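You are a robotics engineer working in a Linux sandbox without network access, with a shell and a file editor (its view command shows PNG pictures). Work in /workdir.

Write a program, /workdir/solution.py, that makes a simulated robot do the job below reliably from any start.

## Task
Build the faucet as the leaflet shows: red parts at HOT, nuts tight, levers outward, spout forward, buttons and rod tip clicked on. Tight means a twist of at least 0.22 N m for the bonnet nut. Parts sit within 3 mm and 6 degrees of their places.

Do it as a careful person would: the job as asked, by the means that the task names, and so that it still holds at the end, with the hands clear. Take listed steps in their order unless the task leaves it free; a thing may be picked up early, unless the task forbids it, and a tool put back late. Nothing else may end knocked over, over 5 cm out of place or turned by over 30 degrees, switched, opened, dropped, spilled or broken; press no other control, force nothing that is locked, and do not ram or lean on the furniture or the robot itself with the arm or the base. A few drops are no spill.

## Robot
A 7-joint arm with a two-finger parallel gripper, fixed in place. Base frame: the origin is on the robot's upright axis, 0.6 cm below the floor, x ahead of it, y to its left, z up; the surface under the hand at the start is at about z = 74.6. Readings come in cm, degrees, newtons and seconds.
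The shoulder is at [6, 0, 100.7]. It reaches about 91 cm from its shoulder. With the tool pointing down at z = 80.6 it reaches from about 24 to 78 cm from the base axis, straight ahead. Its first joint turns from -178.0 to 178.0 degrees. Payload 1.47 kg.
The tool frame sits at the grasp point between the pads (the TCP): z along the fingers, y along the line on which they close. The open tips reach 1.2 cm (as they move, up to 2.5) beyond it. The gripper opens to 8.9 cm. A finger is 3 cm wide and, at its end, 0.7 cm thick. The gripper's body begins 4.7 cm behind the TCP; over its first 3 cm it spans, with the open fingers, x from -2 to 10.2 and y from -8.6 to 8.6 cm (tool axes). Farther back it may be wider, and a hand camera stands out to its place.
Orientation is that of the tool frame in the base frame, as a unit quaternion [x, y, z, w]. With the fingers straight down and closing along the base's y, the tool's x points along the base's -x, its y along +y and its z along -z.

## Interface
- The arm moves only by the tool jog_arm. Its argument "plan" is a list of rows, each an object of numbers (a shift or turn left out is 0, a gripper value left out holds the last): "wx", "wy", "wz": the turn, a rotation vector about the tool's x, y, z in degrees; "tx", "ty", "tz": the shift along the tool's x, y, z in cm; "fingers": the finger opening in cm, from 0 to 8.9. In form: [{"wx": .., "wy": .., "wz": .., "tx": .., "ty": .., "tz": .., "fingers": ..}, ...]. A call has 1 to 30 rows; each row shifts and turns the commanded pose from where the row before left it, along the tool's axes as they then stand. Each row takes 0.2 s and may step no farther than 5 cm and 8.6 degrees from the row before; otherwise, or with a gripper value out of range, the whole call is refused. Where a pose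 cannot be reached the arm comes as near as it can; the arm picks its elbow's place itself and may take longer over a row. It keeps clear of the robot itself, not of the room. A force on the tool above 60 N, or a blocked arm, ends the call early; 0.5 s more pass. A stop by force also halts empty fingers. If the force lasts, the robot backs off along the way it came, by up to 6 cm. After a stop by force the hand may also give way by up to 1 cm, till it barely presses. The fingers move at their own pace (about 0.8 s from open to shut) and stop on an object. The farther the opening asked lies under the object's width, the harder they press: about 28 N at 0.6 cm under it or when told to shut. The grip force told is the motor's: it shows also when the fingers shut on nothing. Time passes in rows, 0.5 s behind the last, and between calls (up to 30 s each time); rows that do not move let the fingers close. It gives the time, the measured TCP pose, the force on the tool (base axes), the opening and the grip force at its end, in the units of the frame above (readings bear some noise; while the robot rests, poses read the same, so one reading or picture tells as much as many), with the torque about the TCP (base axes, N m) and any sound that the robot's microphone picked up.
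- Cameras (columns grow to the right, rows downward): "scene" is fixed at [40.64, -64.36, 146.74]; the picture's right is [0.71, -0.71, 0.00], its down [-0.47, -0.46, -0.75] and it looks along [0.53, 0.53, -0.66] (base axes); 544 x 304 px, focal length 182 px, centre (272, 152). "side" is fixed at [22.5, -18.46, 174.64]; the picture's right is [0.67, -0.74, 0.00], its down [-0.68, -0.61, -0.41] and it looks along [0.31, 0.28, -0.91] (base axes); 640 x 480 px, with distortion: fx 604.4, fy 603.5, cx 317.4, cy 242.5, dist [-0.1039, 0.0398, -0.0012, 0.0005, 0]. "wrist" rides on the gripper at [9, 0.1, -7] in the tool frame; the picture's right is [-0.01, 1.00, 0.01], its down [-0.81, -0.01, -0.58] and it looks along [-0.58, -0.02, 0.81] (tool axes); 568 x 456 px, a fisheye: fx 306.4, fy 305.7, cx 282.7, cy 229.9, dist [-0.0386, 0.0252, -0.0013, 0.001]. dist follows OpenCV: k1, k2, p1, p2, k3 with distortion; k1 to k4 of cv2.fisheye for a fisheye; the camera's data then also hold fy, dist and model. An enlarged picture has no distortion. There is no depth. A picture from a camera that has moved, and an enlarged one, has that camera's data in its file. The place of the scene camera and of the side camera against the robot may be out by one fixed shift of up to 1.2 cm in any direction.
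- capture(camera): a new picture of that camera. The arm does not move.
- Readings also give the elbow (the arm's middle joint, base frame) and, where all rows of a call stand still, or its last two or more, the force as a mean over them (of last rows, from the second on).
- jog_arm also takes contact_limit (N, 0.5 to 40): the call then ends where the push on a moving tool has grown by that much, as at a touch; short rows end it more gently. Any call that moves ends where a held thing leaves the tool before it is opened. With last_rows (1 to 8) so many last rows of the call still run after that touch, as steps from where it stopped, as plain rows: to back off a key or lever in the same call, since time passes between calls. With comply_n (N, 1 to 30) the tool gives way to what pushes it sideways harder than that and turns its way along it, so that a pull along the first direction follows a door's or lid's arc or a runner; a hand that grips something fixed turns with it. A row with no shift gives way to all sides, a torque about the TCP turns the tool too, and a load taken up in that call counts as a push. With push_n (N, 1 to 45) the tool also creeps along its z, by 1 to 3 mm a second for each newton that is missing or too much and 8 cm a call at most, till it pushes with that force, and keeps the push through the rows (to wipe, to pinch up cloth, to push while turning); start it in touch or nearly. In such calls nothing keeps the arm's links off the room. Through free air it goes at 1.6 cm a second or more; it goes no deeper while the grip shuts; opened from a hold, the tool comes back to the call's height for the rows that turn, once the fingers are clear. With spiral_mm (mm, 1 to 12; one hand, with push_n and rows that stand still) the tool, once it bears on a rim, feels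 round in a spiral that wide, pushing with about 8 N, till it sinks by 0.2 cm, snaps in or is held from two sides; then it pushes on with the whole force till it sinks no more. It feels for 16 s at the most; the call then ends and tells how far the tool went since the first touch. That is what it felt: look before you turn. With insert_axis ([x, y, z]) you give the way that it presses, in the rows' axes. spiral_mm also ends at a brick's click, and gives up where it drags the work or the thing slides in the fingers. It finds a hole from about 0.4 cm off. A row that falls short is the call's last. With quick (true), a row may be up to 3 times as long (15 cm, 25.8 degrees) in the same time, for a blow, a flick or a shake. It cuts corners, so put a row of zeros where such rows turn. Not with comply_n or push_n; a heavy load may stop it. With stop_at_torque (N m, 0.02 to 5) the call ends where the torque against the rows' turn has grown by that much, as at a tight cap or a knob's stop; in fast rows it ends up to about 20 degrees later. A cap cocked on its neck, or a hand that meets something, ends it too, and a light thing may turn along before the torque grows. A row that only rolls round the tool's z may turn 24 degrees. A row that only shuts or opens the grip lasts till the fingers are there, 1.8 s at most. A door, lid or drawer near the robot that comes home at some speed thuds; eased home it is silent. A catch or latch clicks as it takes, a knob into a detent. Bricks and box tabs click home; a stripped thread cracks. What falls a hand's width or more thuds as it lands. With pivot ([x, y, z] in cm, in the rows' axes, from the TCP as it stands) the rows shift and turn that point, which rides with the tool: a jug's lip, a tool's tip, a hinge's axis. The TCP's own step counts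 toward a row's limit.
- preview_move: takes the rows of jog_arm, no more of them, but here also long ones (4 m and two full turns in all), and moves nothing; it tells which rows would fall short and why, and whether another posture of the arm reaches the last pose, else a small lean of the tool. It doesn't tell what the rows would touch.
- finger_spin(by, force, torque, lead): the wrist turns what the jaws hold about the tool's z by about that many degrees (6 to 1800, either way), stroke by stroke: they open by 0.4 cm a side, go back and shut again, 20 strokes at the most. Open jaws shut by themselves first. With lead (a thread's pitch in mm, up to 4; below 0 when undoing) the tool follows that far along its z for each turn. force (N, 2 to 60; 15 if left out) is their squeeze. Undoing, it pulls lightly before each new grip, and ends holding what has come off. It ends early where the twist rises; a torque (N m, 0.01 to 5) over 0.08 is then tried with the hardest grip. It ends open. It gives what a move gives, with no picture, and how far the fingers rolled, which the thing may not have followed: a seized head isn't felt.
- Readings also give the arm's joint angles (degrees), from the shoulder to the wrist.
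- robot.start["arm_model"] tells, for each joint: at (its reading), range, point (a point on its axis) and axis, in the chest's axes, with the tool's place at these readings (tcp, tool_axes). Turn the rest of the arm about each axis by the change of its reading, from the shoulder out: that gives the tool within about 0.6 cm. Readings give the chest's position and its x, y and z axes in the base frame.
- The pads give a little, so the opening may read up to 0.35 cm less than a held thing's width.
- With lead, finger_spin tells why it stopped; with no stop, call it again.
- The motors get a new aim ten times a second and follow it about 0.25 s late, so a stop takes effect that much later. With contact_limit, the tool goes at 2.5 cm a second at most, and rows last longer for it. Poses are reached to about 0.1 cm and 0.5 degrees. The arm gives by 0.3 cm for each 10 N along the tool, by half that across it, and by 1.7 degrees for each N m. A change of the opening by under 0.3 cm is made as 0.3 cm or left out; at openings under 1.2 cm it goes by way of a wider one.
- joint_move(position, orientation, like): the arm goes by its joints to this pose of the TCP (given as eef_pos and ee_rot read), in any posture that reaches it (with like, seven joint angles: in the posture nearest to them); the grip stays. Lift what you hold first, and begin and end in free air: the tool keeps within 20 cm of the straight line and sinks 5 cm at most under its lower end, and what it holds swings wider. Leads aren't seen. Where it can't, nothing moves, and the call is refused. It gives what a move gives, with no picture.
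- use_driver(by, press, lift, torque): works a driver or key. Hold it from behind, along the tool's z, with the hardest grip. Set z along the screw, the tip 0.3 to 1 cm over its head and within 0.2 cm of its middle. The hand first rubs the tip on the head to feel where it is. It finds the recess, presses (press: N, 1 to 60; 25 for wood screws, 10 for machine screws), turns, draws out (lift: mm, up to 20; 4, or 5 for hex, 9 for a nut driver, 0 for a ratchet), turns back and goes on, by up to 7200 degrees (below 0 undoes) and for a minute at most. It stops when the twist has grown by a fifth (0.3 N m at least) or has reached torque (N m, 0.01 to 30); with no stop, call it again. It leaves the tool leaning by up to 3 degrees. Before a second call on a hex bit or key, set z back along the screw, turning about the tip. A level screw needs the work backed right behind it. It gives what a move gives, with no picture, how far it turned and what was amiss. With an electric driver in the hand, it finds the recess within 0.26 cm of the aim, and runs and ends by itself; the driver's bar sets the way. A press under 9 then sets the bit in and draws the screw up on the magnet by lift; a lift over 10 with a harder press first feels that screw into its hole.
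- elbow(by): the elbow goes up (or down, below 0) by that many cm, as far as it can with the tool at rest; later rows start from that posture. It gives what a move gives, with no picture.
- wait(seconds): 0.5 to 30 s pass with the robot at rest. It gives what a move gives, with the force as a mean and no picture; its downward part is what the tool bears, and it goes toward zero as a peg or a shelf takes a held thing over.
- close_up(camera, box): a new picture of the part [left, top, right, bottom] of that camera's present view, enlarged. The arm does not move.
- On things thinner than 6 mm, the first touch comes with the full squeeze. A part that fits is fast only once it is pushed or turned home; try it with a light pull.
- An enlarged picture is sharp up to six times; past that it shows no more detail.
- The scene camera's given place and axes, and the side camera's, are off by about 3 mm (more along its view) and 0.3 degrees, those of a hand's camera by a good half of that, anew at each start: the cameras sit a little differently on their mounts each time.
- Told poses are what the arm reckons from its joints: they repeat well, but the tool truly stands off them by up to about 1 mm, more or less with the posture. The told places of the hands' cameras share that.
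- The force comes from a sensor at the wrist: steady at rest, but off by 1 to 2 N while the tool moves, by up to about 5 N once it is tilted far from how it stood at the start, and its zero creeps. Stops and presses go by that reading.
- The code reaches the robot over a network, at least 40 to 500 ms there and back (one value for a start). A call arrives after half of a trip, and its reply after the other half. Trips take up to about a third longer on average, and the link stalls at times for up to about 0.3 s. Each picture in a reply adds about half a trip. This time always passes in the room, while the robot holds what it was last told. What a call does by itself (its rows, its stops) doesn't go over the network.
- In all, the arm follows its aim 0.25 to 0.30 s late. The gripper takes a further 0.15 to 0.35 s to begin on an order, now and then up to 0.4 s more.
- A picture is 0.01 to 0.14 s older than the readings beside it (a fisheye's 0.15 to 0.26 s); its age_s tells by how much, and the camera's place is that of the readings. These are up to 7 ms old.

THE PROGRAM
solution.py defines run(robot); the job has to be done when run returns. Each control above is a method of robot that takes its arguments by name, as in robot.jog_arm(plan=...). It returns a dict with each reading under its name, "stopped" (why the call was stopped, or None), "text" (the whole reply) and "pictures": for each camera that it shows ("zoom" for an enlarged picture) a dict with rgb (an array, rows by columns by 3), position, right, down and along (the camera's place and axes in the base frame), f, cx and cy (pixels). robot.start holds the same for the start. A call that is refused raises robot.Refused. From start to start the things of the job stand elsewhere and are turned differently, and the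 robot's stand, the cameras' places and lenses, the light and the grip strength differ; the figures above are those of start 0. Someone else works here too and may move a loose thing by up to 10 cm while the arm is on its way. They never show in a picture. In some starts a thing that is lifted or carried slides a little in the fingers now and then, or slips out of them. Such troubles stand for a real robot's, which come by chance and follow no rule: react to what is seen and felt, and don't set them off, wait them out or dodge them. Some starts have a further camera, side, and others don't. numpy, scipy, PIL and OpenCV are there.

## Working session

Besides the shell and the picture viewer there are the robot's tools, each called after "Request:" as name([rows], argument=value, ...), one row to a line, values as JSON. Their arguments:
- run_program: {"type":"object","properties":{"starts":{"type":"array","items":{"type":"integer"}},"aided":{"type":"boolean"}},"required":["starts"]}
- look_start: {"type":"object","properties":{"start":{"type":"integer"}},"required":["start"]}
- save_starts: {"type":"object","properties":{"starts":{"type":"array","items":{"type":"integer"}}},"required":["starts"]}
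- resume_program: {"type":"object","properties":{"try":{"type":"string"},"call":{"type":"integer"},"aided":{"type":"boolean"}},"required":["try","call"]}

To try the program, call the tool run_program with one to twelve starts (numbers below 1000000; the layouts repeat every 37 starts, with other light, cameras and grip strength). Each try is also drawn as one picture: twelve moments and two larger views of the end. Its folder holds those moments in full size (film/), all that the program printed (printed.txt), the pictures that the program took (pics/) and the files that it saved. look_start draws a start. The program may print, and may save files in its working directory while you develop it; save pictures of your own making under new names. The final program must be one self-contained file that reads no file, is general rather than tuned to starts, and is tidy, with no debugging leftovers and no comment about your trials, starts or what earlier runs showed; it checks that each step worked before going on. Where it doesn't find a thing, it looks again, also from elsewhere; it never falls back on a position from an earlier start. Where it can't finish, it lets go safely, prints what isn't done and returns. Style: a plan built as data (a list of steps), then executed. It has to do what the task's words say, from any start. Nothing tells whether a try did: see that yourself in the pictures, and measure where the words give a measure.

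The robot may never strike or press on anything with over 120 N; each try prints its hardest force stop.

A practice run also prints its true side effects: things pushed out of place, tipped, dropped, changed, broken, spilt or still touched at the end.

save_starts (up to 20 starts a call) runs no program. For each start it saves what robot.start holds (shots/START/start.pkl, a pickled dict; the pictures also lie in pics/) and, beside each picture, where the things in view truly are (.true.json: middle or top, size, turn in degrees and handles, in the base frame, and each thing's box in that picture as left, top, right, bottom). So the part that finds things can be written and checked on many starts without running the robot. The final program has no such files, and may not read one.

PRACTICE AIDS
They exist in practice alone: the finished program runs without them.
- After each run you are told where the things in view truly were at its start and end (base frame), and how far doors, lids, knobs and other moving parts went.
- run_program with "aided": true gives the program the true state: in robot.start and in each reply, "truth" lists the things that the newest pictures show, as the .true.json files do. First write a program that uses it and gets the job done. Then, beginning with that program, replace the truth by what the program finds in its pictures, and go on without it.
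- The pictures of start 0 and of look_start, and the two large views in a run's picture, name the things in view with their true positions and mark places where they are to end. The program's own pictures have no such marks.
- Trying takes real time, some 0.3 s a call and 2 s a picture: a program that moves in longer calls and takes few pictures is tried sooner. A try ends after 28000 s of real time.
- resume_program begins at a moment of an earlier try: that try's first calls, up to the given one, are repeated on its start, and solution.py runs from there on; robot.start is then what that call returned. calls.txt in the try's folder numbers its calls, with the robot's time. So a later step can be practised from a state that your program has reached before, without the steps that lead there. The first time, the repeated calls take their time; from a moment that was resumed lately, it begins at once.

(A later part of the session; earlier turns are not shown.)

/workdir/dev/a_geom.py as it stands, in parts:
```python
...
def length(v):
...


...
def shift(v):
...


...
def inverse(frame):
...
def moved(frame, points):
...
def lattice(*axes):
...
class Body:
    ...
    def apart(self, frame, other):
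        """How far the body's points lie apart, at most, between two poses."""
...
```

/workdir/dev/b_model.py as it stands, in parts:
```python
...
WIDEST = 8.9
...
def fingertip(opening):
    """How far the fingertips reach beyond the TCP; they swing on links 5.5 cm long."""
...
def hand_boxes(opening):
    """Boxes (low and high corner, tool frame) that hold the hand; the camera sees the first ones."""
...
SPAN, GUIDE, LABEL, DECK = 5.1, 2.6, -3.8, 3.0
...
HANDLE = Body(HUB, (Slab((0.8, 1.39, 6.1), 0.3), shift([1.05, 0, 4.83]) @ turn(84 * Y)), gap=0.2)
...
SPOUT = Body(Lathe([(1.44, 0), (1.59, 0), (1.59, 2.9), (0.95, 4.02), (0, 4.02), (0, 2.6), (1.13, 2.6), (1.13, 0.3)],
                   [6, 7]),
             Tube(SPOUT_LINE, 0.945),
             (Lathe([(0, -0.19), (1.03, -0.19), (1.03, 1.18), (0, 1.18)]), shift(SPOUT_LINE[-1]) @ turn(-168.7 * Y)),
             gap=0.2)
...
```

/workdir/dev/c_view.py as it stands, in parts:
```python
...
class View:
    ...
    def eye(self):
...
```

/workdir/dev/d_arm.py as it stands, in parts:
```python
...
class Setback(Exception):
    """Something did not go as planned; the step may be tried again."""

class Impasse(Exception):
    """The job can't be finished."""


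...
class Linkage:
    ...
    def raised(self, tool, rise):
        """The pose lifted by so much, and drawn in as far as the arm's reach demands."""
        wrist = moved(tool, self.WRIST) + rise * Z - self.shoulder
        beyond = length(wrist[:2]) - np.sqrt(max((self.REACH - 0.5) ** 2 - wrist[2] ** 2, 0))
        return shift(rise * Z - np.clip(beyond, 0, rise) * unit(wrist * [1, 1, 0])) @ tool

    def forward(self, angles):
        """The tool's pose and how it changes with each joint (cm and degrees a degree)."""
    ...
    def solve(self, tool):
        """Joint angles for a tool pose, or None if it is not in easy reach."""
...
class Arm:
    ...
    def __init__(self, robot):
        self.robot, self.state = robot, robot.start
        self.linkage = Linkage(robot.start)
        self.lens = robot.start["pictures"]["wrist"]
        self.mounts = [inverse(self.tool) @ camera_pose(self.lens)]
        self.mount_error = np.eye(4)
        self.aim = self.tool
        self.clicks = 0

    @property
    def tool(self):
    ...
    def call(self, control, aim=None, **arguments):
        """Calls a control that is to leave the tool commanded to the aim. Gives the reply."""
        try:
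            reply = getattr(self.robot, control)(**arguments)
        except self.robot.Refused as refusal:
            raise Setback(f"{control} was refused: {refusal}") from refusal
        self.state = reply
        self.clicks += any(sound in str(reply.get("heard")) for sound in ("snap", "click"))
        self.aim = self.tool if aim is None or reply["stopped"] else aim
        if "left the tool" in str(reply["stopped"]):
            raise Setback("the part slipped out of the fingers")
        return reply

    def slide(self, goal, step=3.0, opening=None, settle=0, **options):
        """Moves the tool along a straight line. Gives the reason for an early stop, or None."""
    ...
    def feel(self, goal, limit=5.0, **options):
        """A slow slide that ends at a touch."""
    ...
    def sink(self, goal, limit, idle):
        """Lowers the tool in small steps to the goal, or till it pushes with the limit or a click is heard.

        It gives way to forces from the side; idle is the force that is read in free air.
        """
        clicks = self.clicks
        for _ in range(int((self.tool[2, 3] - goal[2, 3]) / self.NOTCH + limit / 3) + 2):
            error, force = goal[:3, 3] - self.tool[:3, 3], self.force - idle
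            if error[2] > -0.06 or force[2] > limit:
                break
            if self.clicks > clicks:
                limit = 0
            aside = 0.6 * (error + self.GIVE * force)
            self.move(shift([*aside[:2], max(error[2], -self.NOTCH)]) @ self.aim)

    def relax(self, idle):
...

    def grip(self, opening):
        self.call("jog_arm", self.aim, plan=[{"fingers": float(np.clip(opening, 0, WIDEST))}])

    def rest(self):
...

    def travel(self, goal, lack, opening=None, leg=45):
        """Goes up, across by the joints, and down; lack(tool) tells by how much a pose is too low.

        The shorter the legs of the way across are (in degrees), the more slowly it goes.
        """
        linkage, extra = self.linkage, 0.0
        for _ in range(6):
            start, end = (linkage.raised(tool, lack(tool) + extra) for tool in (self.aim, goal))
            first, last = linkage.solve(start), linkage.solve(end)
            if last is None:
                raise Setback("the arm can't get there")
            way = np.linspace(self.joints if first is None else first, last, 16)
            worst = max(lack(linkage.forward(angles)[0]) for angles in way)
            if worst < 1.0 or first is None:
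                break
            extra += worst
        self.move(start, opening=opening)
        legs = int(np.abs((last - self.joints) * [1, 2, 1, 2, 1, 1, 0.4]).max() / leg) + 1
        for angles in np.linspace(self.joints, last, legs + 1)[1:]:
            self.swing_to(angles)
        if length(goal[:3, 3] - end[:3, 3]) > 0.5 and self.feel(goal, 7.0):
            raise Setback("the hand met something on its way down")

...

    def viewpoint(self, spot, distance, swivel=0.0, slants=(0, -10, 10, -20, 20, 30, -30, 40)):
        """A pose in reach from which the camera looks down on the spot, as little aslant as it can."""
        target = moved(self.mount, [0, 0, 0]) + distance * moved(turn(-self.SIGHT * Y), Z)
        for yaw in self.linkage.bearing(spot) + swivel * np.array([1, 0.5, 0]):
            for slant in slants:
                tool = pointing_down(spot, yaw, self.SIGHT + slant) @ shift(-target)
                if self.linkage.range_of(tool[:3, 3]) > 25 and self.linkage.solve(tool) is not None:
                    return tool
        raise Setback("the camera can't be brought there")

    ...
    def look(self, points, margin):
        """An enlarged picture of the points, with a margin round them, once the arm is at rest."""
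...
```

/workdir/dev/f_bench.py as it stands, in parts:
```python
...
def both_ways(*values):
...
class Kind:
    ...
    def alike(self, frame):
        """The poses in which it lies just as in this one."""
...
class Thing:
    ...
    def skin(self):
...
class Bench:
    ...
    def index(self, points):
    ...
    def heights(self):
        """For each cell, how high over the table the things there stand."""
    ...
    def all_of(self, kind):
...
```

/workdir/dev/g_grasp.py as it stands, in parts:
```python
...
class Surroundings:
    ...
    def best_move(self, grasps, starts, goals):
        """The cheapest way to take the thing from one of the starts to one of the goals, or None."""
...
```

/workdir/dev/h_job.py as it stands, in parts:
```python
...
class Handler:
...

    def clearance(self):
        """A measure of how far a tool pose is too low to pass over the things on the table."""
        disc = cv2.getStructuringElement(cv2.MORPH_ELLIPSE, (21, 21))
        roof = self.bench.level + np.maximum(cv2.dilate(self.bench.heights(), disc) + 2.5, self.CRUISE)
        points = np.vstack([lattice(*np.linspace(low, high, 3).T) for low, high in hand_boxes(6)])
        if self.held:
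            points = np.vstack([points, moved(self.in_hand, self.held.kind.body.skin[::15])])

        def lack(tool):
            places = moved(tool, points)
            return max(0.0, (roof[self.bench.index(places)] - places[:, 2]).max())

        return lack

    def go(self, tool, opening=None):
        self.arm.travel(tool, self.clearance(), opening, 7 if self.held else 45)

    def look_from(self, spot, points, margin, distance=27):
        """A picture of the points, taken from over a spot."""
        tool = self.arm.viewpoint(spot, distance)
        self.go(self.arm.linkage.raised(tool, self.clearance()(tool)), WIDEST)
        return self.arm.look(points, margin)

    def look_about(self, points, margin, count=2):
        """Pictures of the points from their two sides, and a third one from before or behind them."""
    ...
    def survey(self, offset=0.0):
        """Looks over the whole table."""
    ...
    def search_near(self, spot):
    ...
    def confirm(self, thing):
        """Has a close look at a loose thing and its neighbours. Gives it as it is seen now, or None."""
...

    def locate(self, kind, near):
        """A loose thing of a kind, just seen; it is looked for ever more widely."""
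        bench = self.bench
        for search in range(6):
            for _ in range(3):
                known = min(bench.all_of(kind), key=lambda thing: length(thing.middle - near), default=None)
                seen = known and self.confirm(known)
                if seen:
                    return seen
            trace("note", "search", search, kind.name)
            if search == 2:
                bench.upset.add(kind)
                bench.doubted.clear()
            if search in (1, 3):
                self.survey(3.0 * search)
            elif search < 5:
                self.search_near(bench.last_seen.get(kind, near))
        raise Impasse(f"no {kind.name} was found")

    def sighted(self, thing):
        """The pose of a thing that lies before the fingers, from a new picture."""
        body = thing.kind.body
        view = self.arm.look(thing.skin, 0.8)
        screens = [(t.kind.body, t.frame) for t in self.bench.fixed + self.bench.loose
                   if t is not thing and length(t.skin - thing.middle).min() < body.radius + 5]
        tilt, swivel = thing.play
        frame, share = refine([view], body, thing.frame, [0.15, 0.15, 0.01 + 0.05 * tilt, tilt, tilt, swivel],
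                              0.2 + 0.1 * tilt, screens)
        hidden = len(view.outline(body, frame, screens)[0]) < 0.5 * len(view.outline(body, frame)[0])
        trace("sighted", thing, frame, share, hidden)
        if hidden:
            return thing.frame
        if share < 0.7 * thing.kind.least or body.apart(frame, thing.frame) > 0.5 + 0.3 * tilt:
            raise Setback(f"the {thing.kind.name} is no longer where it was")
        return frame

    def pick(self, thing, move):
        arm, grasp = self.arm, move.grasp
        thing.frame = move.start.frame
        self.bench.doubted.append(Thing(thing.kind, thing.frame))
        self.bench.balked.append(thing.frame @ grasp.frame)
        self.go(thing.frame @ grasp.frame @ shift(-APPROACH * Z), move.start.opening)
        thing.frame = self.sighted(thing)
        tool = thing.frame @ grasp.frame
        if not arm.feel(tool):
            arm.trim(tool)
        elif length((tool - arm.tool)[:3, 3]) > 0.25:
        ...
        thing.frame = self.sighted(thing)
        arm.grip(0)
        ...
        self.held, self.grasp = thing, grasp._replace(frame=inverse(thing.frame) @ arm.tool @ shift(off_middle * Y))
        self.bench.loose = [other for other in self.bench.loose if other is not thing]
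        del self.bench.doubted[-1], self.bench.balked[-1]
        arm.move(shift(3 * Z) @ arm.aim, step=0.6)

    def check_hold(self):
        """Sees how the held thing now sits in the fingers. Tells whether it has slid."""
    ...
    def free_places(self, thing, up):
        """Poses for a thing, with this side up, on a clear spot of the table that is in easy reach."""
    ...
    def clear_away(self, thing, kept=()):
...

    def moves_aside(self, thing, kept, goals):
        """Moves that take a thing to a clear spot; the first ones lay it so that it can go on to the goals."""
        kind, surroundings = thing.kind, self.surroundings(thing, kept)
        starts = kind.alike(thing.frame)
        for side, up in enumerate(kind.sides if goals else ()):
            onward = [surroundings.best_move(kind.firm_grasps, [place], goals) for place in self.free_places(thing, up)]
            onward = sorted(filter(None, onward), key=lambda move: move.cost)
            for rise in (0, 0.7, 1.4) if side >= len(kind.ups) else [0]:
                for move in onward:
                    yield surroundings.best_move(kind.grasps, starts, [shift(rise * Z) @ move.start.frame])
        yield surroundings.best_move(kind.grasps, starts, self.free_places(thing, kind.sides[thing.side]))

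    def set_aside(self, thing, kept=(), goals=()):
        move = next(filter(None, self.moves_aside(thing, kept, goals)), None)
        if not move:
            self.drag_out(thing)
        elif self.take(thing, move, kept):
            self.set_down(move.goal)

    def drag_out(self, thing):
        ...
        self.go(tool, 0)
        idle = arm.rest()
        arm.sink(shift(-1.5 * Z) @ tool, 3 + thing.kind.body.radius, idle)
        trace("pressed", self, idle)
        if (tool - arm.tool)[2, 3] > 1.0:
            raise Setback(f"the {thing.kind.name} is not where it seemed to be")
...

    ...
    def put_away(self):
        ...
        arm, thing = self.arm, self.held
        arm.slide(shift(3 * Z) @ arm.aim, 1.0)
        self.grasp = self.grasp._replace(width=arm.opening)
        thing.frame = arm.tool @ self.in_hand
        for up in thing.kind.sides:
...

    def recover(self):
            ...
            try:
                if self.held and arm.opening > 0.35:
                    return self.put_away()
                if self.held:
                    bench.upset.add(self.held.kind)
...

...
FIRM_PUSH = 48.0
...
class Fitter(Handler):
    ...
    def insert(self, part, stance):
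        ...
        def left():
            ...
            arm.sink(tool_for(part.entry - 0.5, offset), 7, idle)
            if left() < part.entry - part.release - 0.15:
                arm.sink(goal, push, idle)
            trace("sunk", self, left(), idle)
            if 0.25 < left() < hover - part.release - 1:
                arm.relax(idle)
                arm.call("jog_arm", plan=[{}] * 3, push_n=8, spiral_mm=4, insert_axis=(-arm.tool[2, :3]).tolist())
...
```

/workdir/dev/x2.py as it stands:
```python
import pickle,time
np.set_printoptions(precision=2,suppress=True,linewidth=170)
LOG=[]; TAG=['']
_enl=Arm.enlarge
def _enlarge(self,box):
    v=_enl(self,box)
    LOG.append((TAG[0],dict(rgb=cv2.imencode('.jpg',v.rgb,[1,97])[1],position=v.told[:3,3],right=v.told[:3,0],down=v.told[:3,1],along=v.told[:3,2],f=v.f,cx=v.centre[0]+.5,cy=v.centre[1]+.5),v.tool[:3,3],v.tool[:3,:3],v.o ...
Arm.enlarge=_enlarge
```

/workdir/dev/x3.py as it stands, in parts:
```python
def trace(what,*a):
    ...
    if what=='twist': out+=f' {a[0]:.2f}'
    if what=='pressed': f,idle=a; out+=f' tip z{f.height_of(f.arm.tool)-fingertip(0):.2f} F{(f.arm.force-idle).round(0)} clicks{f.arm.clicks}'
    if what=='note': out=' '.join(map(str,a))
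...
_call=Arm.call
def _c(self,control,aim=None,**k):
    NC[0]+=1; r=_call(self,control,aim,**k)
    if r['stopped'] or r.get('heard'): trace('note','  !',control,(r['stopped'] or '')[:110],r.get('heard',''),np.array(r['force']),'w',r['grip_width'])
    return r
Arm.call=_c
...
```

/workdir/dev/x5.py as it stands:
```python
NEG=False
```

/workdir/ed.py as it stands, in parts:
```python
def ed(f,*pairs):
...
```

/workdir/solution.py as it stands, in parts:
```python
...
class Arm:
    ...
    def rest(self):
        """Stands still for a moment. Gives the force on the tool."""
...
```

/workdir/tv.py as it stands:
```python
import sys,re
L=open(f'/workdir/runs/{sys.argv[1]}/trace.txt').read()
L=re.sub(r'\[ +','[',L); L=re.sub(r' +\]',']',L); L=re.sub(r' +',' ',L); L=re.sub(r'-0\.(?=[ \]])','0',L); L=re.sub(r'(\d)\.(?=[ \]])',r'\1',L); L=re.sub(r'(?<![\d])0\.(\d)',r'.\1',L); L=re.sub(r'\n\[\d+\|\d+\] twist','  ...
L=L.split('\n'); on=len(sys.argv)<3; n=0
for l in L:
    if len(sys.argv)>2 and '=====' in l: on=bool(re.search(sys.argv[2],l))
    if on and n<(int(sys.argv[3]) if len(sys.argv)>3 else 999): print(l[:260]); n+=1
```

View /tmp/m.png

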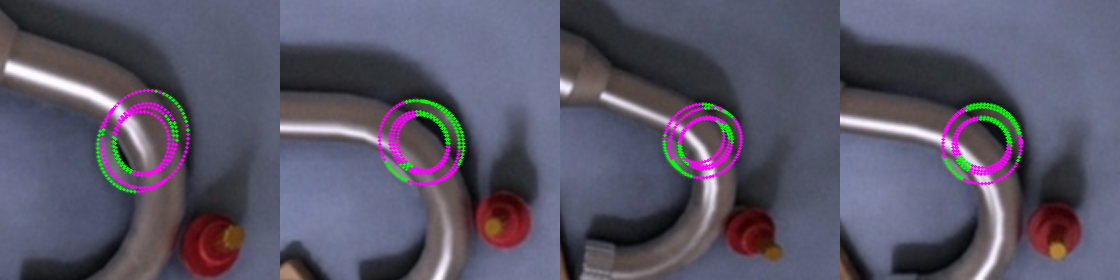

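```bash
cd /workdir && grep -h -B1 "search 0" runs/02[0156]*/trace.txt | cut -c1-60 | grep -v "^--" | paste - - | cut -c1-130; python3 - <<'E'
from ed import ed
ed('d_arm.py',
'np.clip(beyond, 0, rise) * unit','np.clip(beyond, 0, abs(rise)) * unit',
'''        self.clicks = 0
''','''        self.clicks = 0
        self.held_width = 0.0
''',
'''        if "left the tool" in str(reply["stopped"]):
            raise''','''        if "left the tool" in str(reply["stopped"]) or self.held_width and self.opening < self.held_width / 2:
            self.held_width = 0.0
            raise''',
'''            self.move(shift([*aside[:2], max(error[2], -self.NOTCH)]) @ self.aim)
''','''            if self.slide(shift([*aside[:2], max(error[2], -self.NOTCH)]) @ self.aim):
                break
''',
'''    def grip(self, opening):
''','''    def grip(self, opening):
        self.held_width = 0.0
''',
('    def travel(','    def viewpoint('),
'''    def legs_to(self, angles, longest):
        """Joint angles on the way from the present ones to these, about so many degrees apart."""
        if angles is None:
            raise Setback("the arm can't get there")
        count = int(np.abs((angles - self.joints) * [1, 2, 1, 2, 1, 1, 0.4]).max() / longest) + 1
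        return np.linspace(self.joints, angles, count + 1)

    def travel(self, goal, lack, opening=None):
        """Goes up, across by the joints, and down; lack(tool) tells by how much a pose is too low."""
        linkage, extra = self.linkage, 0.0
        for _ in range(6):
            start, end = (linkage.raised(tool, max(lack(tool), 0) + extra) for tool in (self.aim, goal))
            first, last = linkage.solve(start), linkage.solve(end)
            if first is None or last is None:
                break
            worst = max(lack(linkage.forward(angles)[0]) for angles in np.linspace(first, last, 16))
            if worst < 1.0:
                break
            extra += worst
        self.move(start, opening=opening)
        for angles in self.legs_to(last, 45)[1:]:
            self.swing_to(linkage.forward(angles)[0], angles)
        self.come_down(goal)

    def carry(self, goal, lack):
        """Goes to the goal gently, in short legs, and no higher than it has to."""
        linkage = self.linkage
        way = self.legs_to(linkage.solve(linkage.raised(goal, max(lack(goal), 0))), 6)
        for before, after in zip(way, way[1:]):
            tools = [linkage.forward(angles)[0] for angles in np.linspace(before, after, 4)]
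            height = max(tool[2, 3] + lack(tool) for tool in tools)
            if height > self.aim[2, 3] + 0.5:
                self.move(linkage.raised(self.aim, height - self.aim[2, 3]), step=1.5)
            self.swing_to(linkage.raised(tools[-1], height - tools[-1][2, 3]), after)
        self.come_down(goal)

    def swing_to(self, tool, like):
        try:
            stopped = self.call("joint_move", tool, position=tool[:3, 3].tolist(), like=like.tolist(),
                                orientation=Rotation.from_matrix(tool[:3, :3]).as_quat().tolist())["stopped"]
        except Refusal as refusal:
            trace("note", refusal)
            stopped = self.slide(tool)
        if stopped:
            raise Setback(f"the arm was stopped ({stopped})")

    def come_down(self, goal):
        if length((goal - self.aim)[:3, 3]) > 0.5 and self.feel(goal, 7.0):
            raise Setback("the hand met something on its way down")

''',
'''class Impasse(''','''class Refusal(Setback):
    """The robot refused a call."""


class Impasse(''',
'raise Setback(f"{control} was refused','raise Refusal(f"{control} was refused')
ed('h_job.py',
('    def clearance(self):','    def look_from('),
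'''    def clearance(self):
        """A measure of how far a tool pose is too low to pass over the things on the table."""
        disc = cv2.getStructuringElement(cv2.MORPH_ELLIPSE, (17, 17))
        roof = np.maximum(cv2.dilate(self.bench.heights(), disc) + 2.3, 0 if self.held else self.CRUISE)
        boxes = hand_boxes(self.grasp.width if self.held else WIDEST)
        points = np.vstack([lattice(*np.linspace(low, high, 5).T) for low, high in boxes])
        if self.held:
            points = np.vstack([points, moved(self.in_hand, self.held.kind.body.skin[::5])])
        else:
            points = np.vstack([points, fingertip(2) * Z])

        def lack(tool):
            places = moved(tool, points)
            return (self.bench.level + roof[self.bench.index(places)] - places[:, 2]).max()

        return lack

    def go(self, tool, opening=None):
        if self.held:
            self.arm.carry(tool, self.clearance())
        else:
            self.arm.travel(tool, self.clearance(), opening)

''',
'raised(tool, self.clearance()(tool)), WIDEST)','raised(tool, max(self.clearance()(tool), 0)), WIDEST)',
('    def locate(self, kind, near):','    def sighted('),
'''    def searches(self, kind, near):
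        """Looks ever more widely for a thing of a kind, and pauses after each look."""
        bench = self.bench
        yield
        if kind in bench.last_seen:
            yield self.search_near(bench.last_seen[kind])
        yield self.survey(3.0)
        bench.upset.add(kind)
        bench.doubted.clear()
        yield self.search_near(bench.last_seen.get(kind, near))
        covers = [thing for thing in bench.loose if thing.kind.body in (SPOUT, HANDLE) and thing.kind is not kind]
        for cover in sorted(covers, key=lambda thing: -thing.kind.body.radius):
            spot = cover.middle
            self.clear_away(cover)
            yield self.search_near(spot)
        yield self.survey(-6.0)
        for spot in moved(bench.faucet, lattice((-10, 14), (0, *both_ways(24, 48)), [-DECK])):
            yield self.search_near(spot)

    def locate(self, kind, near):
        """A loose thing of a kind, just seen."""
        for _ in self.searches(kind, near):
            for _ in range(3):
                known = min(self.bench.all_of(kind), key=lambda thing: length(thing.middle - near), default=None)
                seen = known and self.confirm(known)
                if seen:
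                    return seen
            trace("note", "search", kind.name)
        raise Impasse(f"no {kind.name} was found")

''',
'''        self.bench.loose = [other for other in self.bench.loose if other is not thing]
        del''','''        arm.held_width = grasp.width
        self.bench.loose = [other for other in self.bench.loose if other is not thing]
        del''',
'''        arm.move(shift(3 * Z) @ arm.aim, step=0.6)

    def check_hold''','''        arm.move(shift(2.3 * Z) @ arm.aim, step=0.6)

    def check_hold''',
('    def moves_aside(','    def set_aside('),
'''    def moves_aside(self, thing, kept, goals):
        """Moves that take a thing to a clear spot.

        The first ones lay it so that it can go on to the goals, the next ones so that it can be stood up.
        """
        kind, surroundings = thing.kind, self.surroundings(thing, kept)
        starts, upright = kind.alike(thing.frame), self.free_places(thing, kind.ups[0])
        for grasps, ends in ((kind.firm_grasps, goals), (kind.grasps, upright)) if goals else ():
            for side, up in enumerate(kind.sides):
                onward = [surroundings.best_move(grasps, [place], ends) for place in self.free_places(thing, up)]
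                onward = sorted(filter(None, onward), key=lambda move: move.cost)
                for rise in (0, 0.7, 1.4) if side >= len(kind.ups) else [0]:
                    for move in onward:
                        yield surroundings.best_move(kind.grasps, starts, [shift(rise * Z) @ move.start.frame])
        yield surroundings.best_move(kind.grasps, starts, self.free_places(thing, kind.sides[thing.side]))

''',
'''            if left() < part.entry - part.release - 0.15:
                arm.sink(goal, push, idle)
''','''            if left() < part.entry - part.release - 0.15:
                arm.sink(goal, min(push, FIRM_PUSH / 2), idle)
                if left() > 0.05:
                    arm.sink(goal, push, idle)
''')
ed('x3.py',"F{(f.arm.force-idle).round(0)} clicks{f.arm.clicks}'","F{(f.arm.force-idle).round(0)} clicks{f.arm.clicks} bend{(f.arm.tool-f.arm.aim)[:3,3]}'",
"    NC[0]+=1; r=_call(self,control,aim,**k)\n    if r['stopped'] or r.get('heard'): trace('note','  !',control,(r['stopped'] or '')[:110],r.get('heard',''),np.array(r['force']),'w',r['grip_width'])\n    return r",
"    NC[0]+=1; b=(self.force,(self.tool-self.aim)[:3,3]); old=self.state\n    try: return _call(self,control,aim,**k)\n    finally:\n        r=self.state\n        if r is not old and (r['stopped'] or r.get('heard')): trace('note','  !',control,(r['stopped'] or '')[:60],r.get('heard',''),np.array(r['force']),'w',r['grip_width'],'before',*b,'at',moved(inverse(ST.get('F',np.eye(4))),self.tool[:3,3]).round())")
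E
```

```text
[148|1112] inspect d[-0.05 -0.23 -0.28][ -5.   -0.3 -15.1] 0	[148|1112] search 0 spout
[90|685] PRINT lift rod: the arm can't get there	[93|700] search 0 rod
[123|842] PRINT lift rod: the arm can't get there	[132|882] search 0 rod
[151|969] PRINT lift rod: the fingers can't get at the rod	[160|1009] search 0 rod
[212|1252] PRINT lift rod: the fingers can't get at the rod	[221|1292] search 0 rod
[242|1386] PRINT lift rod: the fingers can't get at the rod	[251|1426] search 0 rod
[213|1675] inspect d[ 0.36  0.12 -0.11][ 6.  -5.6 -0. ] 0.31	[213|1675] search 0 blue button
[110|842] ===== 10 spout ring 1100.6 1133 65	[110|842] search 0 ring
[65|440] inspect d[ 0.22 -0.51 -0.08][-18.4  -4.8   0.2] 0.2	[65|440] search 0 red cartridge
```

```bash
cd /workdir && python3 - <<'E'
from ed import ed
ed('h_job.py','''        arm.slide(shift(3 * Z) @ arm.aim, 1.0)
        self.grasp = self.grasp._replace(width=arm.opening)
''','''        arm.held_width = arm.opening
        arm.slide(shift(3 * Z) @ arm.aim, 1.0)
        self.grasp = self.grasp._replace(width=arm.opening)
''','''            try:
                if self.held and arm.opening > 0.35:
''','''            try:
                arm.rest()
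                if self.held and arm.opening > 0.35:
''')
E
./build.sh dev/x2.py dev/x3.py dev/x5.py; ./py /tmp/t6.py 9 | grep handle | cut -c1-150; python3 -m pyflakes solution.py 2>&1 | head
```

```text
HOT handle ['aside:9l45>s0 z0.0', 'aside:14l60>s0 z0.0', 'aside:6l90>s2 z0.0', 'aside:12l120>s1 z0.0'] 21s
COLD handle ['3l15', 'aside:14l60>s0 z0.0', 'aside:14l60>s0 z0.0', 'aside:20l150>s1 z0.0'] 11s
python3.13: No module named pyflakes
```

Request:
run_program(starts=[41,45,46,74,76,77,79])

```text
start 41: the program ran to its end; ended at 1972 s after 1534 calls; force stops 0; side effects: none; picture: runs/027_start41/film.png
truly, at the start (base frame, cm): cover plate middle [25.5, 28.1, 74.9], turned -19.0 degrees; valve seat middle [48.3, 17.9, 74.7], turned 129.0 degrees; hot cartridge middle [67.1, 15.2, 76.3], turned -88.0 degrees; faucet handle middle [26.1, 50.2, 77.1], turned 10.0 degrees; valve seat middle [16.4, 41.3, 74.7], turned 151.0 degrees; cold cartridge middle [51.7, 30.0, 76.3], turned -7.0 degrees; faucet handle middle [17.6, 56.0, 77.1], turned 166.0 degrees; spout ring middle [38.1, 50.0, 74.4], turned 63.0 degrees; spout middle [56.9, 23.0, 75.3], turned -146.0 degrees; lift rod middle [61.1, 32.0, 78.8], turned -146.0 degrees; bonnet nut middle [14.0, 46.9, 74.8], turned -41.0 degrees; hot index button middle [37.8, 14.2, 74.8], turned 19.0 degrees; bonnet nut middle [9.8, 38.7, 74.8], turned 169.0 degrees; cold index button middle [39.0, 24.2, 74.8], turned -54.0 degrees; lift rod tip middle [3.7, 53.1, 74.9], turned 90.0 degrees; parts block middle [58.9, 35.0, 75.8], turned -37.0 degrees
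truly, at the end (base frame, cm): cover plate middle [33.9, 38.3, 77.9], turned -42.0 degrees; valve seat middle [37.2, 34.4, 78.9], turned 149.0 degrees; hot cartridge middle [29.7, 41.2, 82.0], turned -40.0 degrees; faucet handle middle [27.7, 42.9, 82.0], turned 137.0 degrees; cold cartridge middle [37.3, 34.4, 82.0], turned 81.0 degrees; faucet handle middle [39.2, 32.7, 82.0], turned -42.0 degrees; spout ring middle [33.5, 37.8, 79.2], turned 63.0 degrees; spout middle [30.7, 34.8, 85.7], turned -42.0 degrees; lift rod middle [35.2, 39.7, 80.6], turned -126.0 degrees; bonnet nut middle [29.6, 41.2, 81.2], turned -30.0 degrees; hot index button middle [29.6, 41.2, 85.3], turned 67.0 degrees; bonnet nut middle [37.3, 34.4, 81.2], turned 90.0 degrees; cold index button middle [37.3, 34.4, 85.3], turned -1.0 degrees; lift rod tip middle [35.2, 39.7, 84.1], turned 33.0 degrees; parts block middle [58.9, 35.0, 75.8], turned -37.0 degrees
COLD cartridge: the part slipped out of the fingers
COLD cartridge: the part slipped out of the fingers
COLD button: the blue button is no longer where it was
done

start 45: the program ran to its end; ended at 2103 s after 1706 calls; force stops 0; side effects: none; picture: runs/027_start45/film.png
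truly, at the start (base frame, cm): cover plate middle [38.0, 28.2, 74.9], turned -92.0 degrees; valve seat middle [59.7, 15.4, 74.7], turned -16.0 degrees; hot cartridge middle [74.2, 10.9, 76.4], turned -77.0 degrees; faucet handle middle [27.9, 67.0, 77.2], turned 117.0 degrees; valve seat middle [26.1, 39.6, 74.7], turned 63.0 degrees; cold cartridge middle [47.2, 59.1, 76.4], turned -104.0 degrees; faucet handle middle [14.8, 55.9, 77.2], turned 0.0 degrees; spout ring middle [76.7, 14.9, 74.5], turned 150.0 degrees; spout middle [73.3, 18.1, 75.5], turned -16.0 degrees; lift rod middle [63.2, 24.3, 78.8], turned 119.0 degrees; bonnet nut middle [22.4, 47.7, 74.8], turned -47.0 degrees; hot index button middle [53.7, 15.3, 74.8], turned 21.0 degrees; bonnet nut middle [25.2, 57.2, 74.8], turned -77.0 degrees; cold index button middle [50.5, 22.1, 74.8], turned 130.0 degrees; lift rod tip middle [51.7, 42.8, 74.9], turned -133.0 degrees
truly, at the end (base frame, cm): cover plate middle [46.0, 39.8, 77.9], turned -49.0 degrees; valve seat middle [49.0, 35.6, 78.9], turned 5.0 degrees; hot cartridge middle [42.2, 43.2, 82.1], turned 54.0 degrees; faucet handle middle [40.5, 45.1, 82.0], turned 131.0 degrees; valve seat middle [42.2, 43.2, 78.9], turned 66.0 degrees; cold cartridge middle [49.0, 35.6, 82.1], turned -122.0 degrees; faucet handle middle [50.7, 33.6, 82.1], turned -49.0 degrees; spout ring middle [45.6, 39.3, 79.3], turned 176.0 degrees; spout middle [42.5, 36.7, 85.8], turned -49.0 degrees; lift rod middle [47.5, 41.1, 80.6], turned 130.0 degrees; bonnet nut middle [42.2, 43.2, 81.2], turned -53.0 degrees; hot index button middle [42.2, 43.3, 85.4], turned 93.0 degrees; bonnet nut middle [49.0, 35.5, 81.2], turned -66.0 degrees; cold index button middle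 [49.0, 35.5, 85.4], turned 97.0 degrees; lift rod tip middle [47.5, 41.1, 84.2], turned -152.0 degrees; parts block middle [61.8, 24.9, 75.9], turned -45.0 degrees
cover plate: the cover plate is no longer where it was
rod tip: the fingers can't get at the rod tip
rod tip: the fingers can't get at the rod tip
done

start 46: the program ran to its end; ended at 2018 s after 1632 calls; force stops 0; side effects: none; picture: runs/027_start46/film.png
truly, at the start (base frame, cm): cover plate middle [32.6, 33.6, 74.8], turned 144.0 degrees; valve seat middle [43.3, 31.5, 74.6], turned -66.0 degrees; hot cartridge middle [38.1, 21.9, 76.3], turned -123.0 degrees; faucet handle middle [24.5, 77.6, 77.0], turned -171.0 degrees; valve seat middle [56.2, 30.1, 74.6], turned -154.0 degrees; cold cartridge middle [39.8, 57.7, 76.3], turned 161.0 degrees; faucet handle middle [11.9, 69.5, 77.0], turned -125.0 degrees; spout ring middle [43.9, 25.3, 74.3], turned -162.0 degrees; spout middle [68.0, 18.9, 75.2], turned -118.0 degrees; lift rod middle [70.7, 27.0, 78.7], turned 50.0 degrees; bonnet nut middle [29.0, 51.0, 74.7], turned -33.0 degrees; hot index button middle [50.7, 30.0, 74.7], turned -119.0 degrees; bonnet nut middle [13.3, 59.3, 74.7], turned -120.0 degrees; cold index button middle [26.3, 44.6, 74.7], turned -165.0 degrees; lift rod tip middle [22.9, 47.6, 74.8], turned -126.0 degrees
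truly, at the end (base frame, cm): cover plate middle [42.3, 45.3, 77.8], turned -47.0 degrees; valve seat middle [38.2, 48.6, 78.8], turned -103.0 degrees; hot cartridge middle [38.2, 48.6, 81.9], turned -89.0 degrees; faucet handle middle [36.4, 50.4, 81.9], turned 135.0 degrees; valve seat middle [45.3, 41.2, 78.8], turned -149.0 degrees; cold cartridge middle [45.3, 41.2, 81.9], turned 144.0 degrees; faucet handle middle [47.1, 39.4, 81.9], turned -46.0 degrees; spout ring middle [41.7, 44.9, 79.1], turned 176.0 degrees; spout middle [38.8, 42.1, 85.7], turned -46.0 degrees; lift rod middle [43.6, 46.7, 80.5], turned -72.0 degrees; bonnet nut middle [38.2, 48.6, 81.1], turned -93.0 degrees; hot index button middle [38.2, 48.6, 85.2], turned -66.0 degrees; bonnet nut middle [45.3, 41.2, 81.1], turned 163.0 degrees; cold index button middle [45.4, 41.2, 85.2], turned 135.0 degrees; lift rod tip middle [43.6, 46.7, 84.0], turned -116.0 degrees; parts block middle [71.2, 30.4, 75.8], turned -52.0 degrees
rod tip: the rod tip is no longer where it was
spout: the part slipped out of the fingers
HOT button: the part slipped out of the fingers
done

start 74: the program ran to its end; ended at 1564 s after 1322 calls; force stops 0; side effects: none; picture: runs/027_start74/film.png
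truly, at the start (base frame, cm): cover plate middle [38.1, 8.5, 75.5], turned -82.0 degrees; valve seat middle [29.9, 18.7, 75.3], turned -37.0 degrees; hot cartridge middle [49.2, -2.5, 77.0], turned -77.0 degrees; faucet handle middle [60.7, 11.8, 77.8], turned 87.0 degrees; valve seat middle [42.2, 38.8, 75.3], turned -45.0 degrees; cold cartridge middle [30.4, -1.2, 77.0], turned 158.0 degrees; faucet handle middle [57.3, 25.5, 77.8], turned 98.0 degrees; spout ring middle [53.3, 40.6, 75.1], turned -180.0 degrees; spout middle [58.0, -23.6, 76.4], turned 56.0 degrees; lift rod middle [60.3, -14.0, 79.4], turned -73.0 degrees; bonnet nut middle [55.0, -11.7, 75.4], turned 31.0 degrees; hot index button middle [49.5, 35.7, 75.4], turned -88.0 degrees; bonnet nut middle [46.2, -15.9, 75.4], turned 176.0 degrees; cold index button middle [34.2, -5.5, 75.4], turned -28.0 degrees; lift rod tip middle [41.9, -7.5, 75.5], turned -19.0 degrees; parts block middle [61.6, -12.6, 76.5], turned -105.0 degrees
truly, at the end (base frame, cm): cover plate middle [48.2, 11.5, 78.5], turned -87.0 degrees; valve seat middle [47.3, 16.6, 79.5], turned -62.0 degrees; hot cartridge middle [47.2, 16.6, 82.6], turned -59.0 degrees; faucet handle middle [48.0, 3.9, 82.6], turned -87.0 degrees; valve seat middle [47.8, 6.4, 79.5], turned -88.0 degrees; cold cartridge middle [47.8, 6.4, 82.6], turned 161.0 degrees; faucet handle middle [47.1, 19.1, 82.7], turned 93.0 degrees; spout ring middle [47.6, 11.5, 79.9], turned 138.0 degrees; spout middle [43.5, 11.3, 86.4], turned -87.0 degrees; lift rod middle [50.1, 11.6, 81.2], turned -55.0 degrees; bonnet nut middle [47.3, 16.6, 81.8], turned -12.0 degrees; hot index button middle [47.2, 16.6, 85.9], turned -100.0 degrees; bonnet nut middle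 [47.8, 6.4, 81.8], turned -133.0 degrees; cold index button middle [47.9, 6.3, 86.0], turned -40.0 degrees; lift rod tip middle [50.1, 11.6, 84.7], turned -32.0 degrees; parts block middle [61.6, -12.6, 76.5], turned -104.0 degrees
done

start 76: the program ran to its end; ended at 1880 s after 1470 calls; force stops 0; side effects: none; picture: runs/027_start76/film.png
truly, at the start (base frame, cm): cover plate middle [26.0, 38.4, 73.9], turned -61.0 degrees; valve seat middle [15.0, 51.0, 73.7], turned -1.0 degrees; hot cartridge middle [53.3, 52.8, 75.4], turned -156.0 degrees; faucet handle middle [20.0, 78.3, 76.2], turned 160.0 degrees; valve seat middle [6.6, 55.9, 73.7], turned 130.0 degrees; cold cartridge middle [40.2, 55.0, 75.4], turned -10.0 degrees; faucet handle middle [33.8, 64.4, 76.2], turned 17.0 degrees; spout ring middle [8.9, 50.6, 73.5], turned 74.0 degrees; spout middle [60.1, 26.1, 74.3], turned 21.0 degrees; lift rod middle [56.0, 36.0, 77.8], turned 108.0 degrees; bonnet nut middle [40.3, 25.0, 73.8], turned -178.0 degrees; hot index button middle [48.1, 22.7, 73.8], turned -20.0 degrees; bonnet nut middle [43.4, 28.8, 73.8], turned -29.0 degrees; cold index button middle [35.8, 20.0, 73.8], turned -103.0 degrees; lift rod tip middle [0.0, 59.0, 73.9], turned -1.0 degrees; parts block middle [51.6, 37.1, 74.9], turned -19.0 degrees
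truly, at the end (base frame, cm): cover plate middle [30.1, 49.3, 76.9], turned -41.0 degrees; valve seat middle [25.8, 52.0, 77.9], turned 8.0 degrees; hot cartridge middle [25.7, 52.1, 81.1], turned 103.0 degrees; faucet handle middle [35.4, 43.7, 81.0], turned -41.0 degrees; valve seat middle [33.5, 45.4, 77.9], turned 101.0 degrees; cold cartridge middle [33.5, 45.3, 81.1], turned -6.0 degrees; faucet handle middle [23.8, 53.8, 81.1], turned 138.0 degrees; spout ring middle [29.7, 48.7, 78.3], turned 35.0 degrees; spout middle [27.0, 45.6, 84.8], turned -39.0 degrees; lift rod middle [31.3, 50.7, 79.6], turned 128.0 degrees; bonnet nut middle [33.5, 45.4, 80.2], turned -117.0 degrees; hot index button middle [25.7, 52.1, 84.4], turned 30.0 degrees; bonnet nut middle [25.7, 52.0, 80.2], turned 22.0 degrees; cold index button middle [33.5, 45.3, 84.4], turned 150.0 degrees; lift rod tip middle [31.3, 50.7, 83.1], turned -12.0 degrees; parts block middle [51.6, 37.1, 74.9], turned -19.0 degrees
COLD button: the part slipped out of the fingers
done

start 77: the program ran to its end; ended at 1809 s after 1546 calls; force stops 0; side effects: none; picture: runs/027_start77/film.png
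truly, at the start (base frame, cm): cover plate middle [31.5, 0.1, 74.6], turned -88.0 degrees; valve seat middle [35.0, -21.0, 74.4], turned 82.0 degrees; hot cartridge middle [40.9, -25.1, 76.1], turned 81.0 degrees; faucet handle middle [54.5, 20.6, 76.8], turned 115.0 degrees; valve seat middle [32.7, -13.9, 74.4], turned -13.0 degrees; cold cartridge middle [44.0, -11.5, 76.1], turned -100.0 degrees; faucet handle middle [60.5, 0.5, 76.8], turned -116.0 degrees; spout ring middle [55.9, 32.4, 74.1], turned 15.0 degrees; spout middle [49.5, -27.8, 75.3], turned 74.0 degrees; lift rod middle [55.0, -15.5, 78.5], turned -129.0 degrees; bonnet nut middle [33.3, -25.6, 74.5], turned -8.0 degrees; hot index button middle [31.0, 22.1, 74.5], turned -103.0 degrees; bonnet nut middle [38.0, 15.8, 74.5], turned -107.0 degrees; cold index button middle [27.8, -22.2, 74.5], turned -167.0 degrees; lift rod tip middle [44.7, 24.0, 74.6], turned 93.0 degrees; parts block middle [56.3, -15.3, 75.6], turned -101.0 degrees
truly, at the end (base frame, cm): cover plate middle [45.5, 0.2, 77.6], turned -90.0 degrees; valve seat middle [44.7, -4.9, 78.6], turned 154.0 degrees; hot cartridge middle [44.7, 5.3, 81.7], turned 116.0 degrees; faucet handle middle [54.5, 20.6, 76.8], turned 115.0 degrees; valve seat middle [44.7, 5.3, 78.6], turned 3.0 degrees; cold cartridge middle [44.7, -4.9, 81.7], turned -11.0 degrees; faucet handle middle [60.5, 0.5, 76.8], turned -116.0 degrees; spout ring middle [55.9, 32.4, 74.1], turned 15.0 degrees; spout middle [44.5, 44.4, 75.0], turned -124.0 degrees; lift rod middle [47.3, 0.2, 80.3], turned -96.0 degrees; bonnet nut middle [44.7, -4.9, 80.9], turned 5.0 degrees; hot index button middle [31.0, 22.1, 74.5], turned -103.0 degrees; bonnet nut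 middle [44.7, 5.3, 80.9], turned -92.0 degrees; cold index button middle [27.8, -22.2, 74.5], turned -167.0 degrees; lift rod tip middle [47.3, 0.2, 83.8], turned 34.0 degrees; parts block middle [56.3, -15.3, 75.6], turned -101.0 degrees
HOT seat: the seat is no longer where it was
lift rod: the part slipped out of the fingers
lift rod: the part slipped out of the fingers
FAILED the rod tip could not be fitted

start 79: the program ran to its end; ended at 3015 s after 2488 calls; force stops 0; side effects: none; picture: runs/027_start79/film.png
truly, at the start (base frame, cm): cover plate middle [18.2, 36.7, 75.6], turned -77.0 degrees; valve seat middle [44.3, 26.3, 75.4], turned 65.0 degrees; hot cartridge middle [42.1, 52.7, 77.0], turned 129.0 degrees; faucet handle middle [6.9, 62.6, 77.8], turned -127.0 degrees; valve seat middle [36.7, 54.7, 75.4], turned -144.0 degrees; cold cartridge middle [44.5, 8.8, 77.0], turned -161.0 degrees; faucet handle middle [24.0, 65.9, 77.8], turned 115.0 degrees; spout ring middle [27.4, 31.3, 75.1], turned -89.0 degrees; spout middle [89.4, 28.4, 76.0], turned -87.0 degrees; lift rod middle [59.2, 25.2, 79.5], turned -4.0 degrees; bonnet nut middle [25.9, 51.8, 75.5], turned -97.0 degrees; hot index button middle [45.2, 16.0, 75.5], turned -20.0 degrees; bonnet nut middle [11.8, 51.1, 75.5], turned 17.0 degrees; cold index button middle [11.9, 75.6, 75.5], turned -128.0 degrees; lift rod tip middle [45.7, 32.8, 75.6], turned 61.0 degrees; parts block middle [60.7, 27.4, 76.5], turned -77.0 degrees
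truly, at the end (base frame, cm): cover plate middle [36.7, 42.7, 78.6], turned -39.0 degrees; valve seat middle [40.2, 39.0, 79.6], turned 89.0 degrees; hot cartridge middle [32.3, 45.5, 82.7], turned 135.0 degrees; faucet handle middle [6.9, 62.6, 77.8], turned -127.0 degrees; valve seat middle [32.3, 45.4, 79.6], turned -104.0 degrees; cold cartridge middle [40.2, 39.0, 82.7], turned -124.0 degrees; faucet handle middle [24.0, 65.9, 77.8], turned 115.0 degrees; spout ring middle [36.2, 42.1, 79.9], turned -128.0 degrees; spout middle [89.4, 28.4, 76.0], turned -87.0 degrees; lift rod middle [37.9, 44.2, 81.3], turned 16.0 degrees; bonnet nut middle [32.3, 45.4, 81.9], turned -132.0 degrees; hot index button middle [45.2, 16.0, 75.5], turned -20.0 degrees; bonnet nut middle [40.2, 39.0, 81.9], turned -70.0 degrees; cold index button middle [11.9, 75.6, 75.5], turned -128.0 degrees; lift rod tip middle [37.9, 44.2, 84.8], turned 62.0 degrees; parts block middle [60.7, 27.4, 76.5], turned -77.0 degrees
rod tip: the rod tip is no longer where it was
spout: the fingers can't get at the spout
spout: the fingers can't get at the spout
spout: the fingers can't get at the spout
spout: the fingers can't get at the spout
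spout: the fingers can't get at the spout
spout: the fingers can't get at the spout
spout: the fingers can't get at the spout
spout: the fingers can't get at the spout
spout: the fingers can't get at the spout
spout: the fingers can't get at the spout
spout: the fingers can't get at the spout
spout: the fingers can't get at the spout
spout: the fingers can't get at the spout
spout: the fingers can't get at the spout
spout: the fingers can't get at the spout
spout: the fingers can't get at the spout
spout: the fingers can't get at the spout
spout: the fingers can't get at the spout
spout: the fingers can't get at the spout
spout: the fingers can't get at the spout
FAILED the spout could not be fitted
```

```bash
cd /workdir; python3 tv.py 027_start77 'rod' | cut -c1-170 | head -52; for s in 41 45 46 76; do echo "# $s"; python3 tv.py 027_start$s | grep -E "PRINT|search|reseat|straighten|thud|spiral|stopped|left the|refused" | cut -c1-170; done
```

```text
[90|664] ===== 8 lift rod 883.8 1024 78
[92|673] take rod sc.57 s0 @[10.3 -15.7 1.8] cost .0+.0+.0 lean0 to[3 0 0] []
[93|678] sighted rod d[-.01 0 0] .91 
[94|681] sighted rod d[-.01 -.01 0] .89 
[94|683] ! jog_arm stopped in row 4: the held thing left the tool; the commande [-.3 -.2 .5] w .0 before [-.38 -.07 .94] [.03 .01 -.01] at [10 -16 9]
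[94|683] PRINT lift rod: the part slipped out of the fingers
[99|708] take rod sc.49 s1 @[2.4 -19 -2.7] cost 5.7+14.3+3.0 lean90 to[3 0 0] ['spout']
[101|716] take spout sc.34 s0 @[4.5 -27.9 -1.3] cost .0+.8+.2 lean90 to[-5 -43 -1] []
[102|722] sighted spout d[-.04 0 -.07] .49 
[103|728] sighted spout d[-.01 -.01 .01] .64 
[103|730] ! jog_arm stopped in row 4: the held thing left the tool; the commande [-.7 -.3 .6] w .0 before [-.34 -.01 .5] [.02 -.08 .01] at [5 -24 3]
[103|730] PRINT lift rod: the part slipped out of the fingers
[108|755] take rod sc.49 s1 @[2.5 -19 -2.7] cost 8.6+12.0+2.4 lean75 to[3 0 0] ['spout']
[110|763] take spout sc.34 s0 @[4.3 -27.7 -1.4] cost .0+.9+.2 lean90 to[-7 41 -1] []
[111|769] sighted spout d[-.04 -.01 .05] .50 
[112|775] sighted spout d[.01 0 -.02] .63 
[113|796] hold kept[.03 .12 .03][.3 .2 -1.7] .69 slid[.11 .05 -.47][.3 -3.6 -1] .51
[115|814] take rod sc.51 s1 @[2.5 -19 -2.7] cost 8.6+.0+2.4 lean75 to[3 0 0] []
[116|821] sighted rod d[-.02 -.06 0] .70 
[117|824] sighted rod d[-.03 .01 0] .70 
[118|848] hold kept[.03 -.01 .02][.1 .2 0] .70 slid[.02 -.01 .03][.1 .2 0] .70
[119|850] host posts d[.02 -.03 0] .68
[119|862] sunk left -.07 at[2.64 .02 -.07] F[-1 0 12]
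[121|877] inspect d[0 0 0][.3 0 0] .65 col1.00
[121|878] ===== 9 rod tip 1132.2 1250 104
[123|887] take rod tip sc.49 s0 @[.1 23.8 -2.1] cost .0+.0+.4 lean0 to[3 0 6] []
[124|893] sighted rod tip d[-.02 -.04 0] .95 
[125|896] sighted rod tip d[-.03 -.03 0] .92 
[126|911] hold kept[-.01 -.01 .01][0 -.5 0] .61 slid[-.04 0 .03][0 -.7 0] .62
[127|913] host rod d[0 0 0] .80
[127|923] sunk left -.17 at[2.8 .02 6.18] F[-1 0 11]
[129|936] inspect d[-.02 .02 .01][.1 -.1 0] .72 col1.00
[129|936] click
[129|954] pressed tip z8.00 F[-2 0 51] clicks0 bend[1.32 -.08 3.29]
[131|969] inspect d[.01 .01 .07][0 -.2 0] .76 col1.00
[131|969] click
[131|987] pressed tip z8.00 F[-1 0 51] clicks0 bend[1.36 -.06 3.23]
[133|1002] inspect d[0 .01 .02][0 -.1 0] .76 col1.00
[133|1002] click
[133|1020] pressed tip z7.99 F[-1 0 50] clicks0 bend[1.38 -.04 3.26]
[135|1034] inspect d[.02 .03 .01][0 -.1 0] .74 col1.00
[135|1034] click
[135|1052] pressed tip z7.99 F[-3 -1 52] clicks0 bend[1.34 -.04 3.27]
[137|1067] inspect d[-.02 -.03 .01][.1 -.2 0] .73 col1.00
[137|1067] click
[137|1085] pressed tip z7.99 F[-2 0 51] clicks0 bend[1.39 .02 3.27]
[139|1099] inspect d[.02 .02 .01][.1 -.1 0] .76 col1.00
[139|1099] click
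[139|1117] pressed tip z8.00 F[-1 -1 51] clicks0 bend[1.38 -.06 3.28]
[141|1131] inspect d[-.01 .01 -.07][.1 -.1 0] .76 col1.00
[141|1131] click
[141|1149] pressed tip z7.97 F[0 0 53] clicks0 bend[1.37 -.03 3.34]
# 41
[59|388] ! jog_arm stopped in row 1: the held thing left the tool; the commande [.5 .5 .8] w .0 before [.4 .6 .7] [0 -.07 -.03] at [6 -17 5]
[59|388] PRINT COLD cartridge: the part slipped out of the fingers
[68|440] ! jog_arm stopped in row 2: the held thing left the tool; the commande [.4 .5 .7] w .0 before [.2 .6 .6] [0 .01 0] at [5 -13 9]
[68|440] PRINT COLD cartridge: the part slipped out of the fingers
[176|1387] PRINT COLD button: the blue button is no longer where it was
[197|1534] PRINT done
# 45
[28|135] PRINT cover plate: the cover plate is no longer where it was
[99|735] PRINT rod tip: the fingers can't get at the rod tip
[104|760] PRINT rod tip: the fingers can't get at the rod tip
[107|776] search rod tip
[110|790] search rod tip
[130|888] search rod tip
[140|956] search rod tip
[143|969] search rod tip
[236|1706] PRINT done
# 46
[46|295] ! jog_arm stopped in row 3: it sank and bears again, or is held from t [.8 0 -.8] w 1.49 before [.7 .2 -.7] [-.01 -.01 -.05] at [0 -5 7]
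[46|295] spiral left -.12 at[-.13 -5.08 3.48] F[-1 -1 7]
[95|720] PRINT rod tip: the rod tip is no longer where it was
[125|975] ! joint_move the held thing left the tool; the commanded pose is now the [-.7 2 -1.3] w .0 before [-.6 1.6 -2.4] [-.01 .04 -.02] at [5 -18 8]
[125|975] PRINT spout: the part slipped out of the fingers
[130|1002] straighten
[153|1273] straighten
[163|1374] straighten
[169|1417] ! jog_arm stopped in row 8: the held thing left the tool; the commande thud [-.1 -.2 -.6] w .0 before [.5 -.4 -.8] [.01 -.03 .09] at [-4 -17 12]
[169|1417] PRINT HOT button: the part slipped out of the fingers
[200|1632] PRINT done
# 76
[152|1254] ! joint_move the held thing left the tool; the commanded pose is now the [.5 .3 -.9] w .0 before [.5 .4 -.9] [-.01 .04 -.01] at [-12 -20 3]
[152|1254] PRINT COLD button: the part slipped out of the fingers
[180|1470] PRINT done
```

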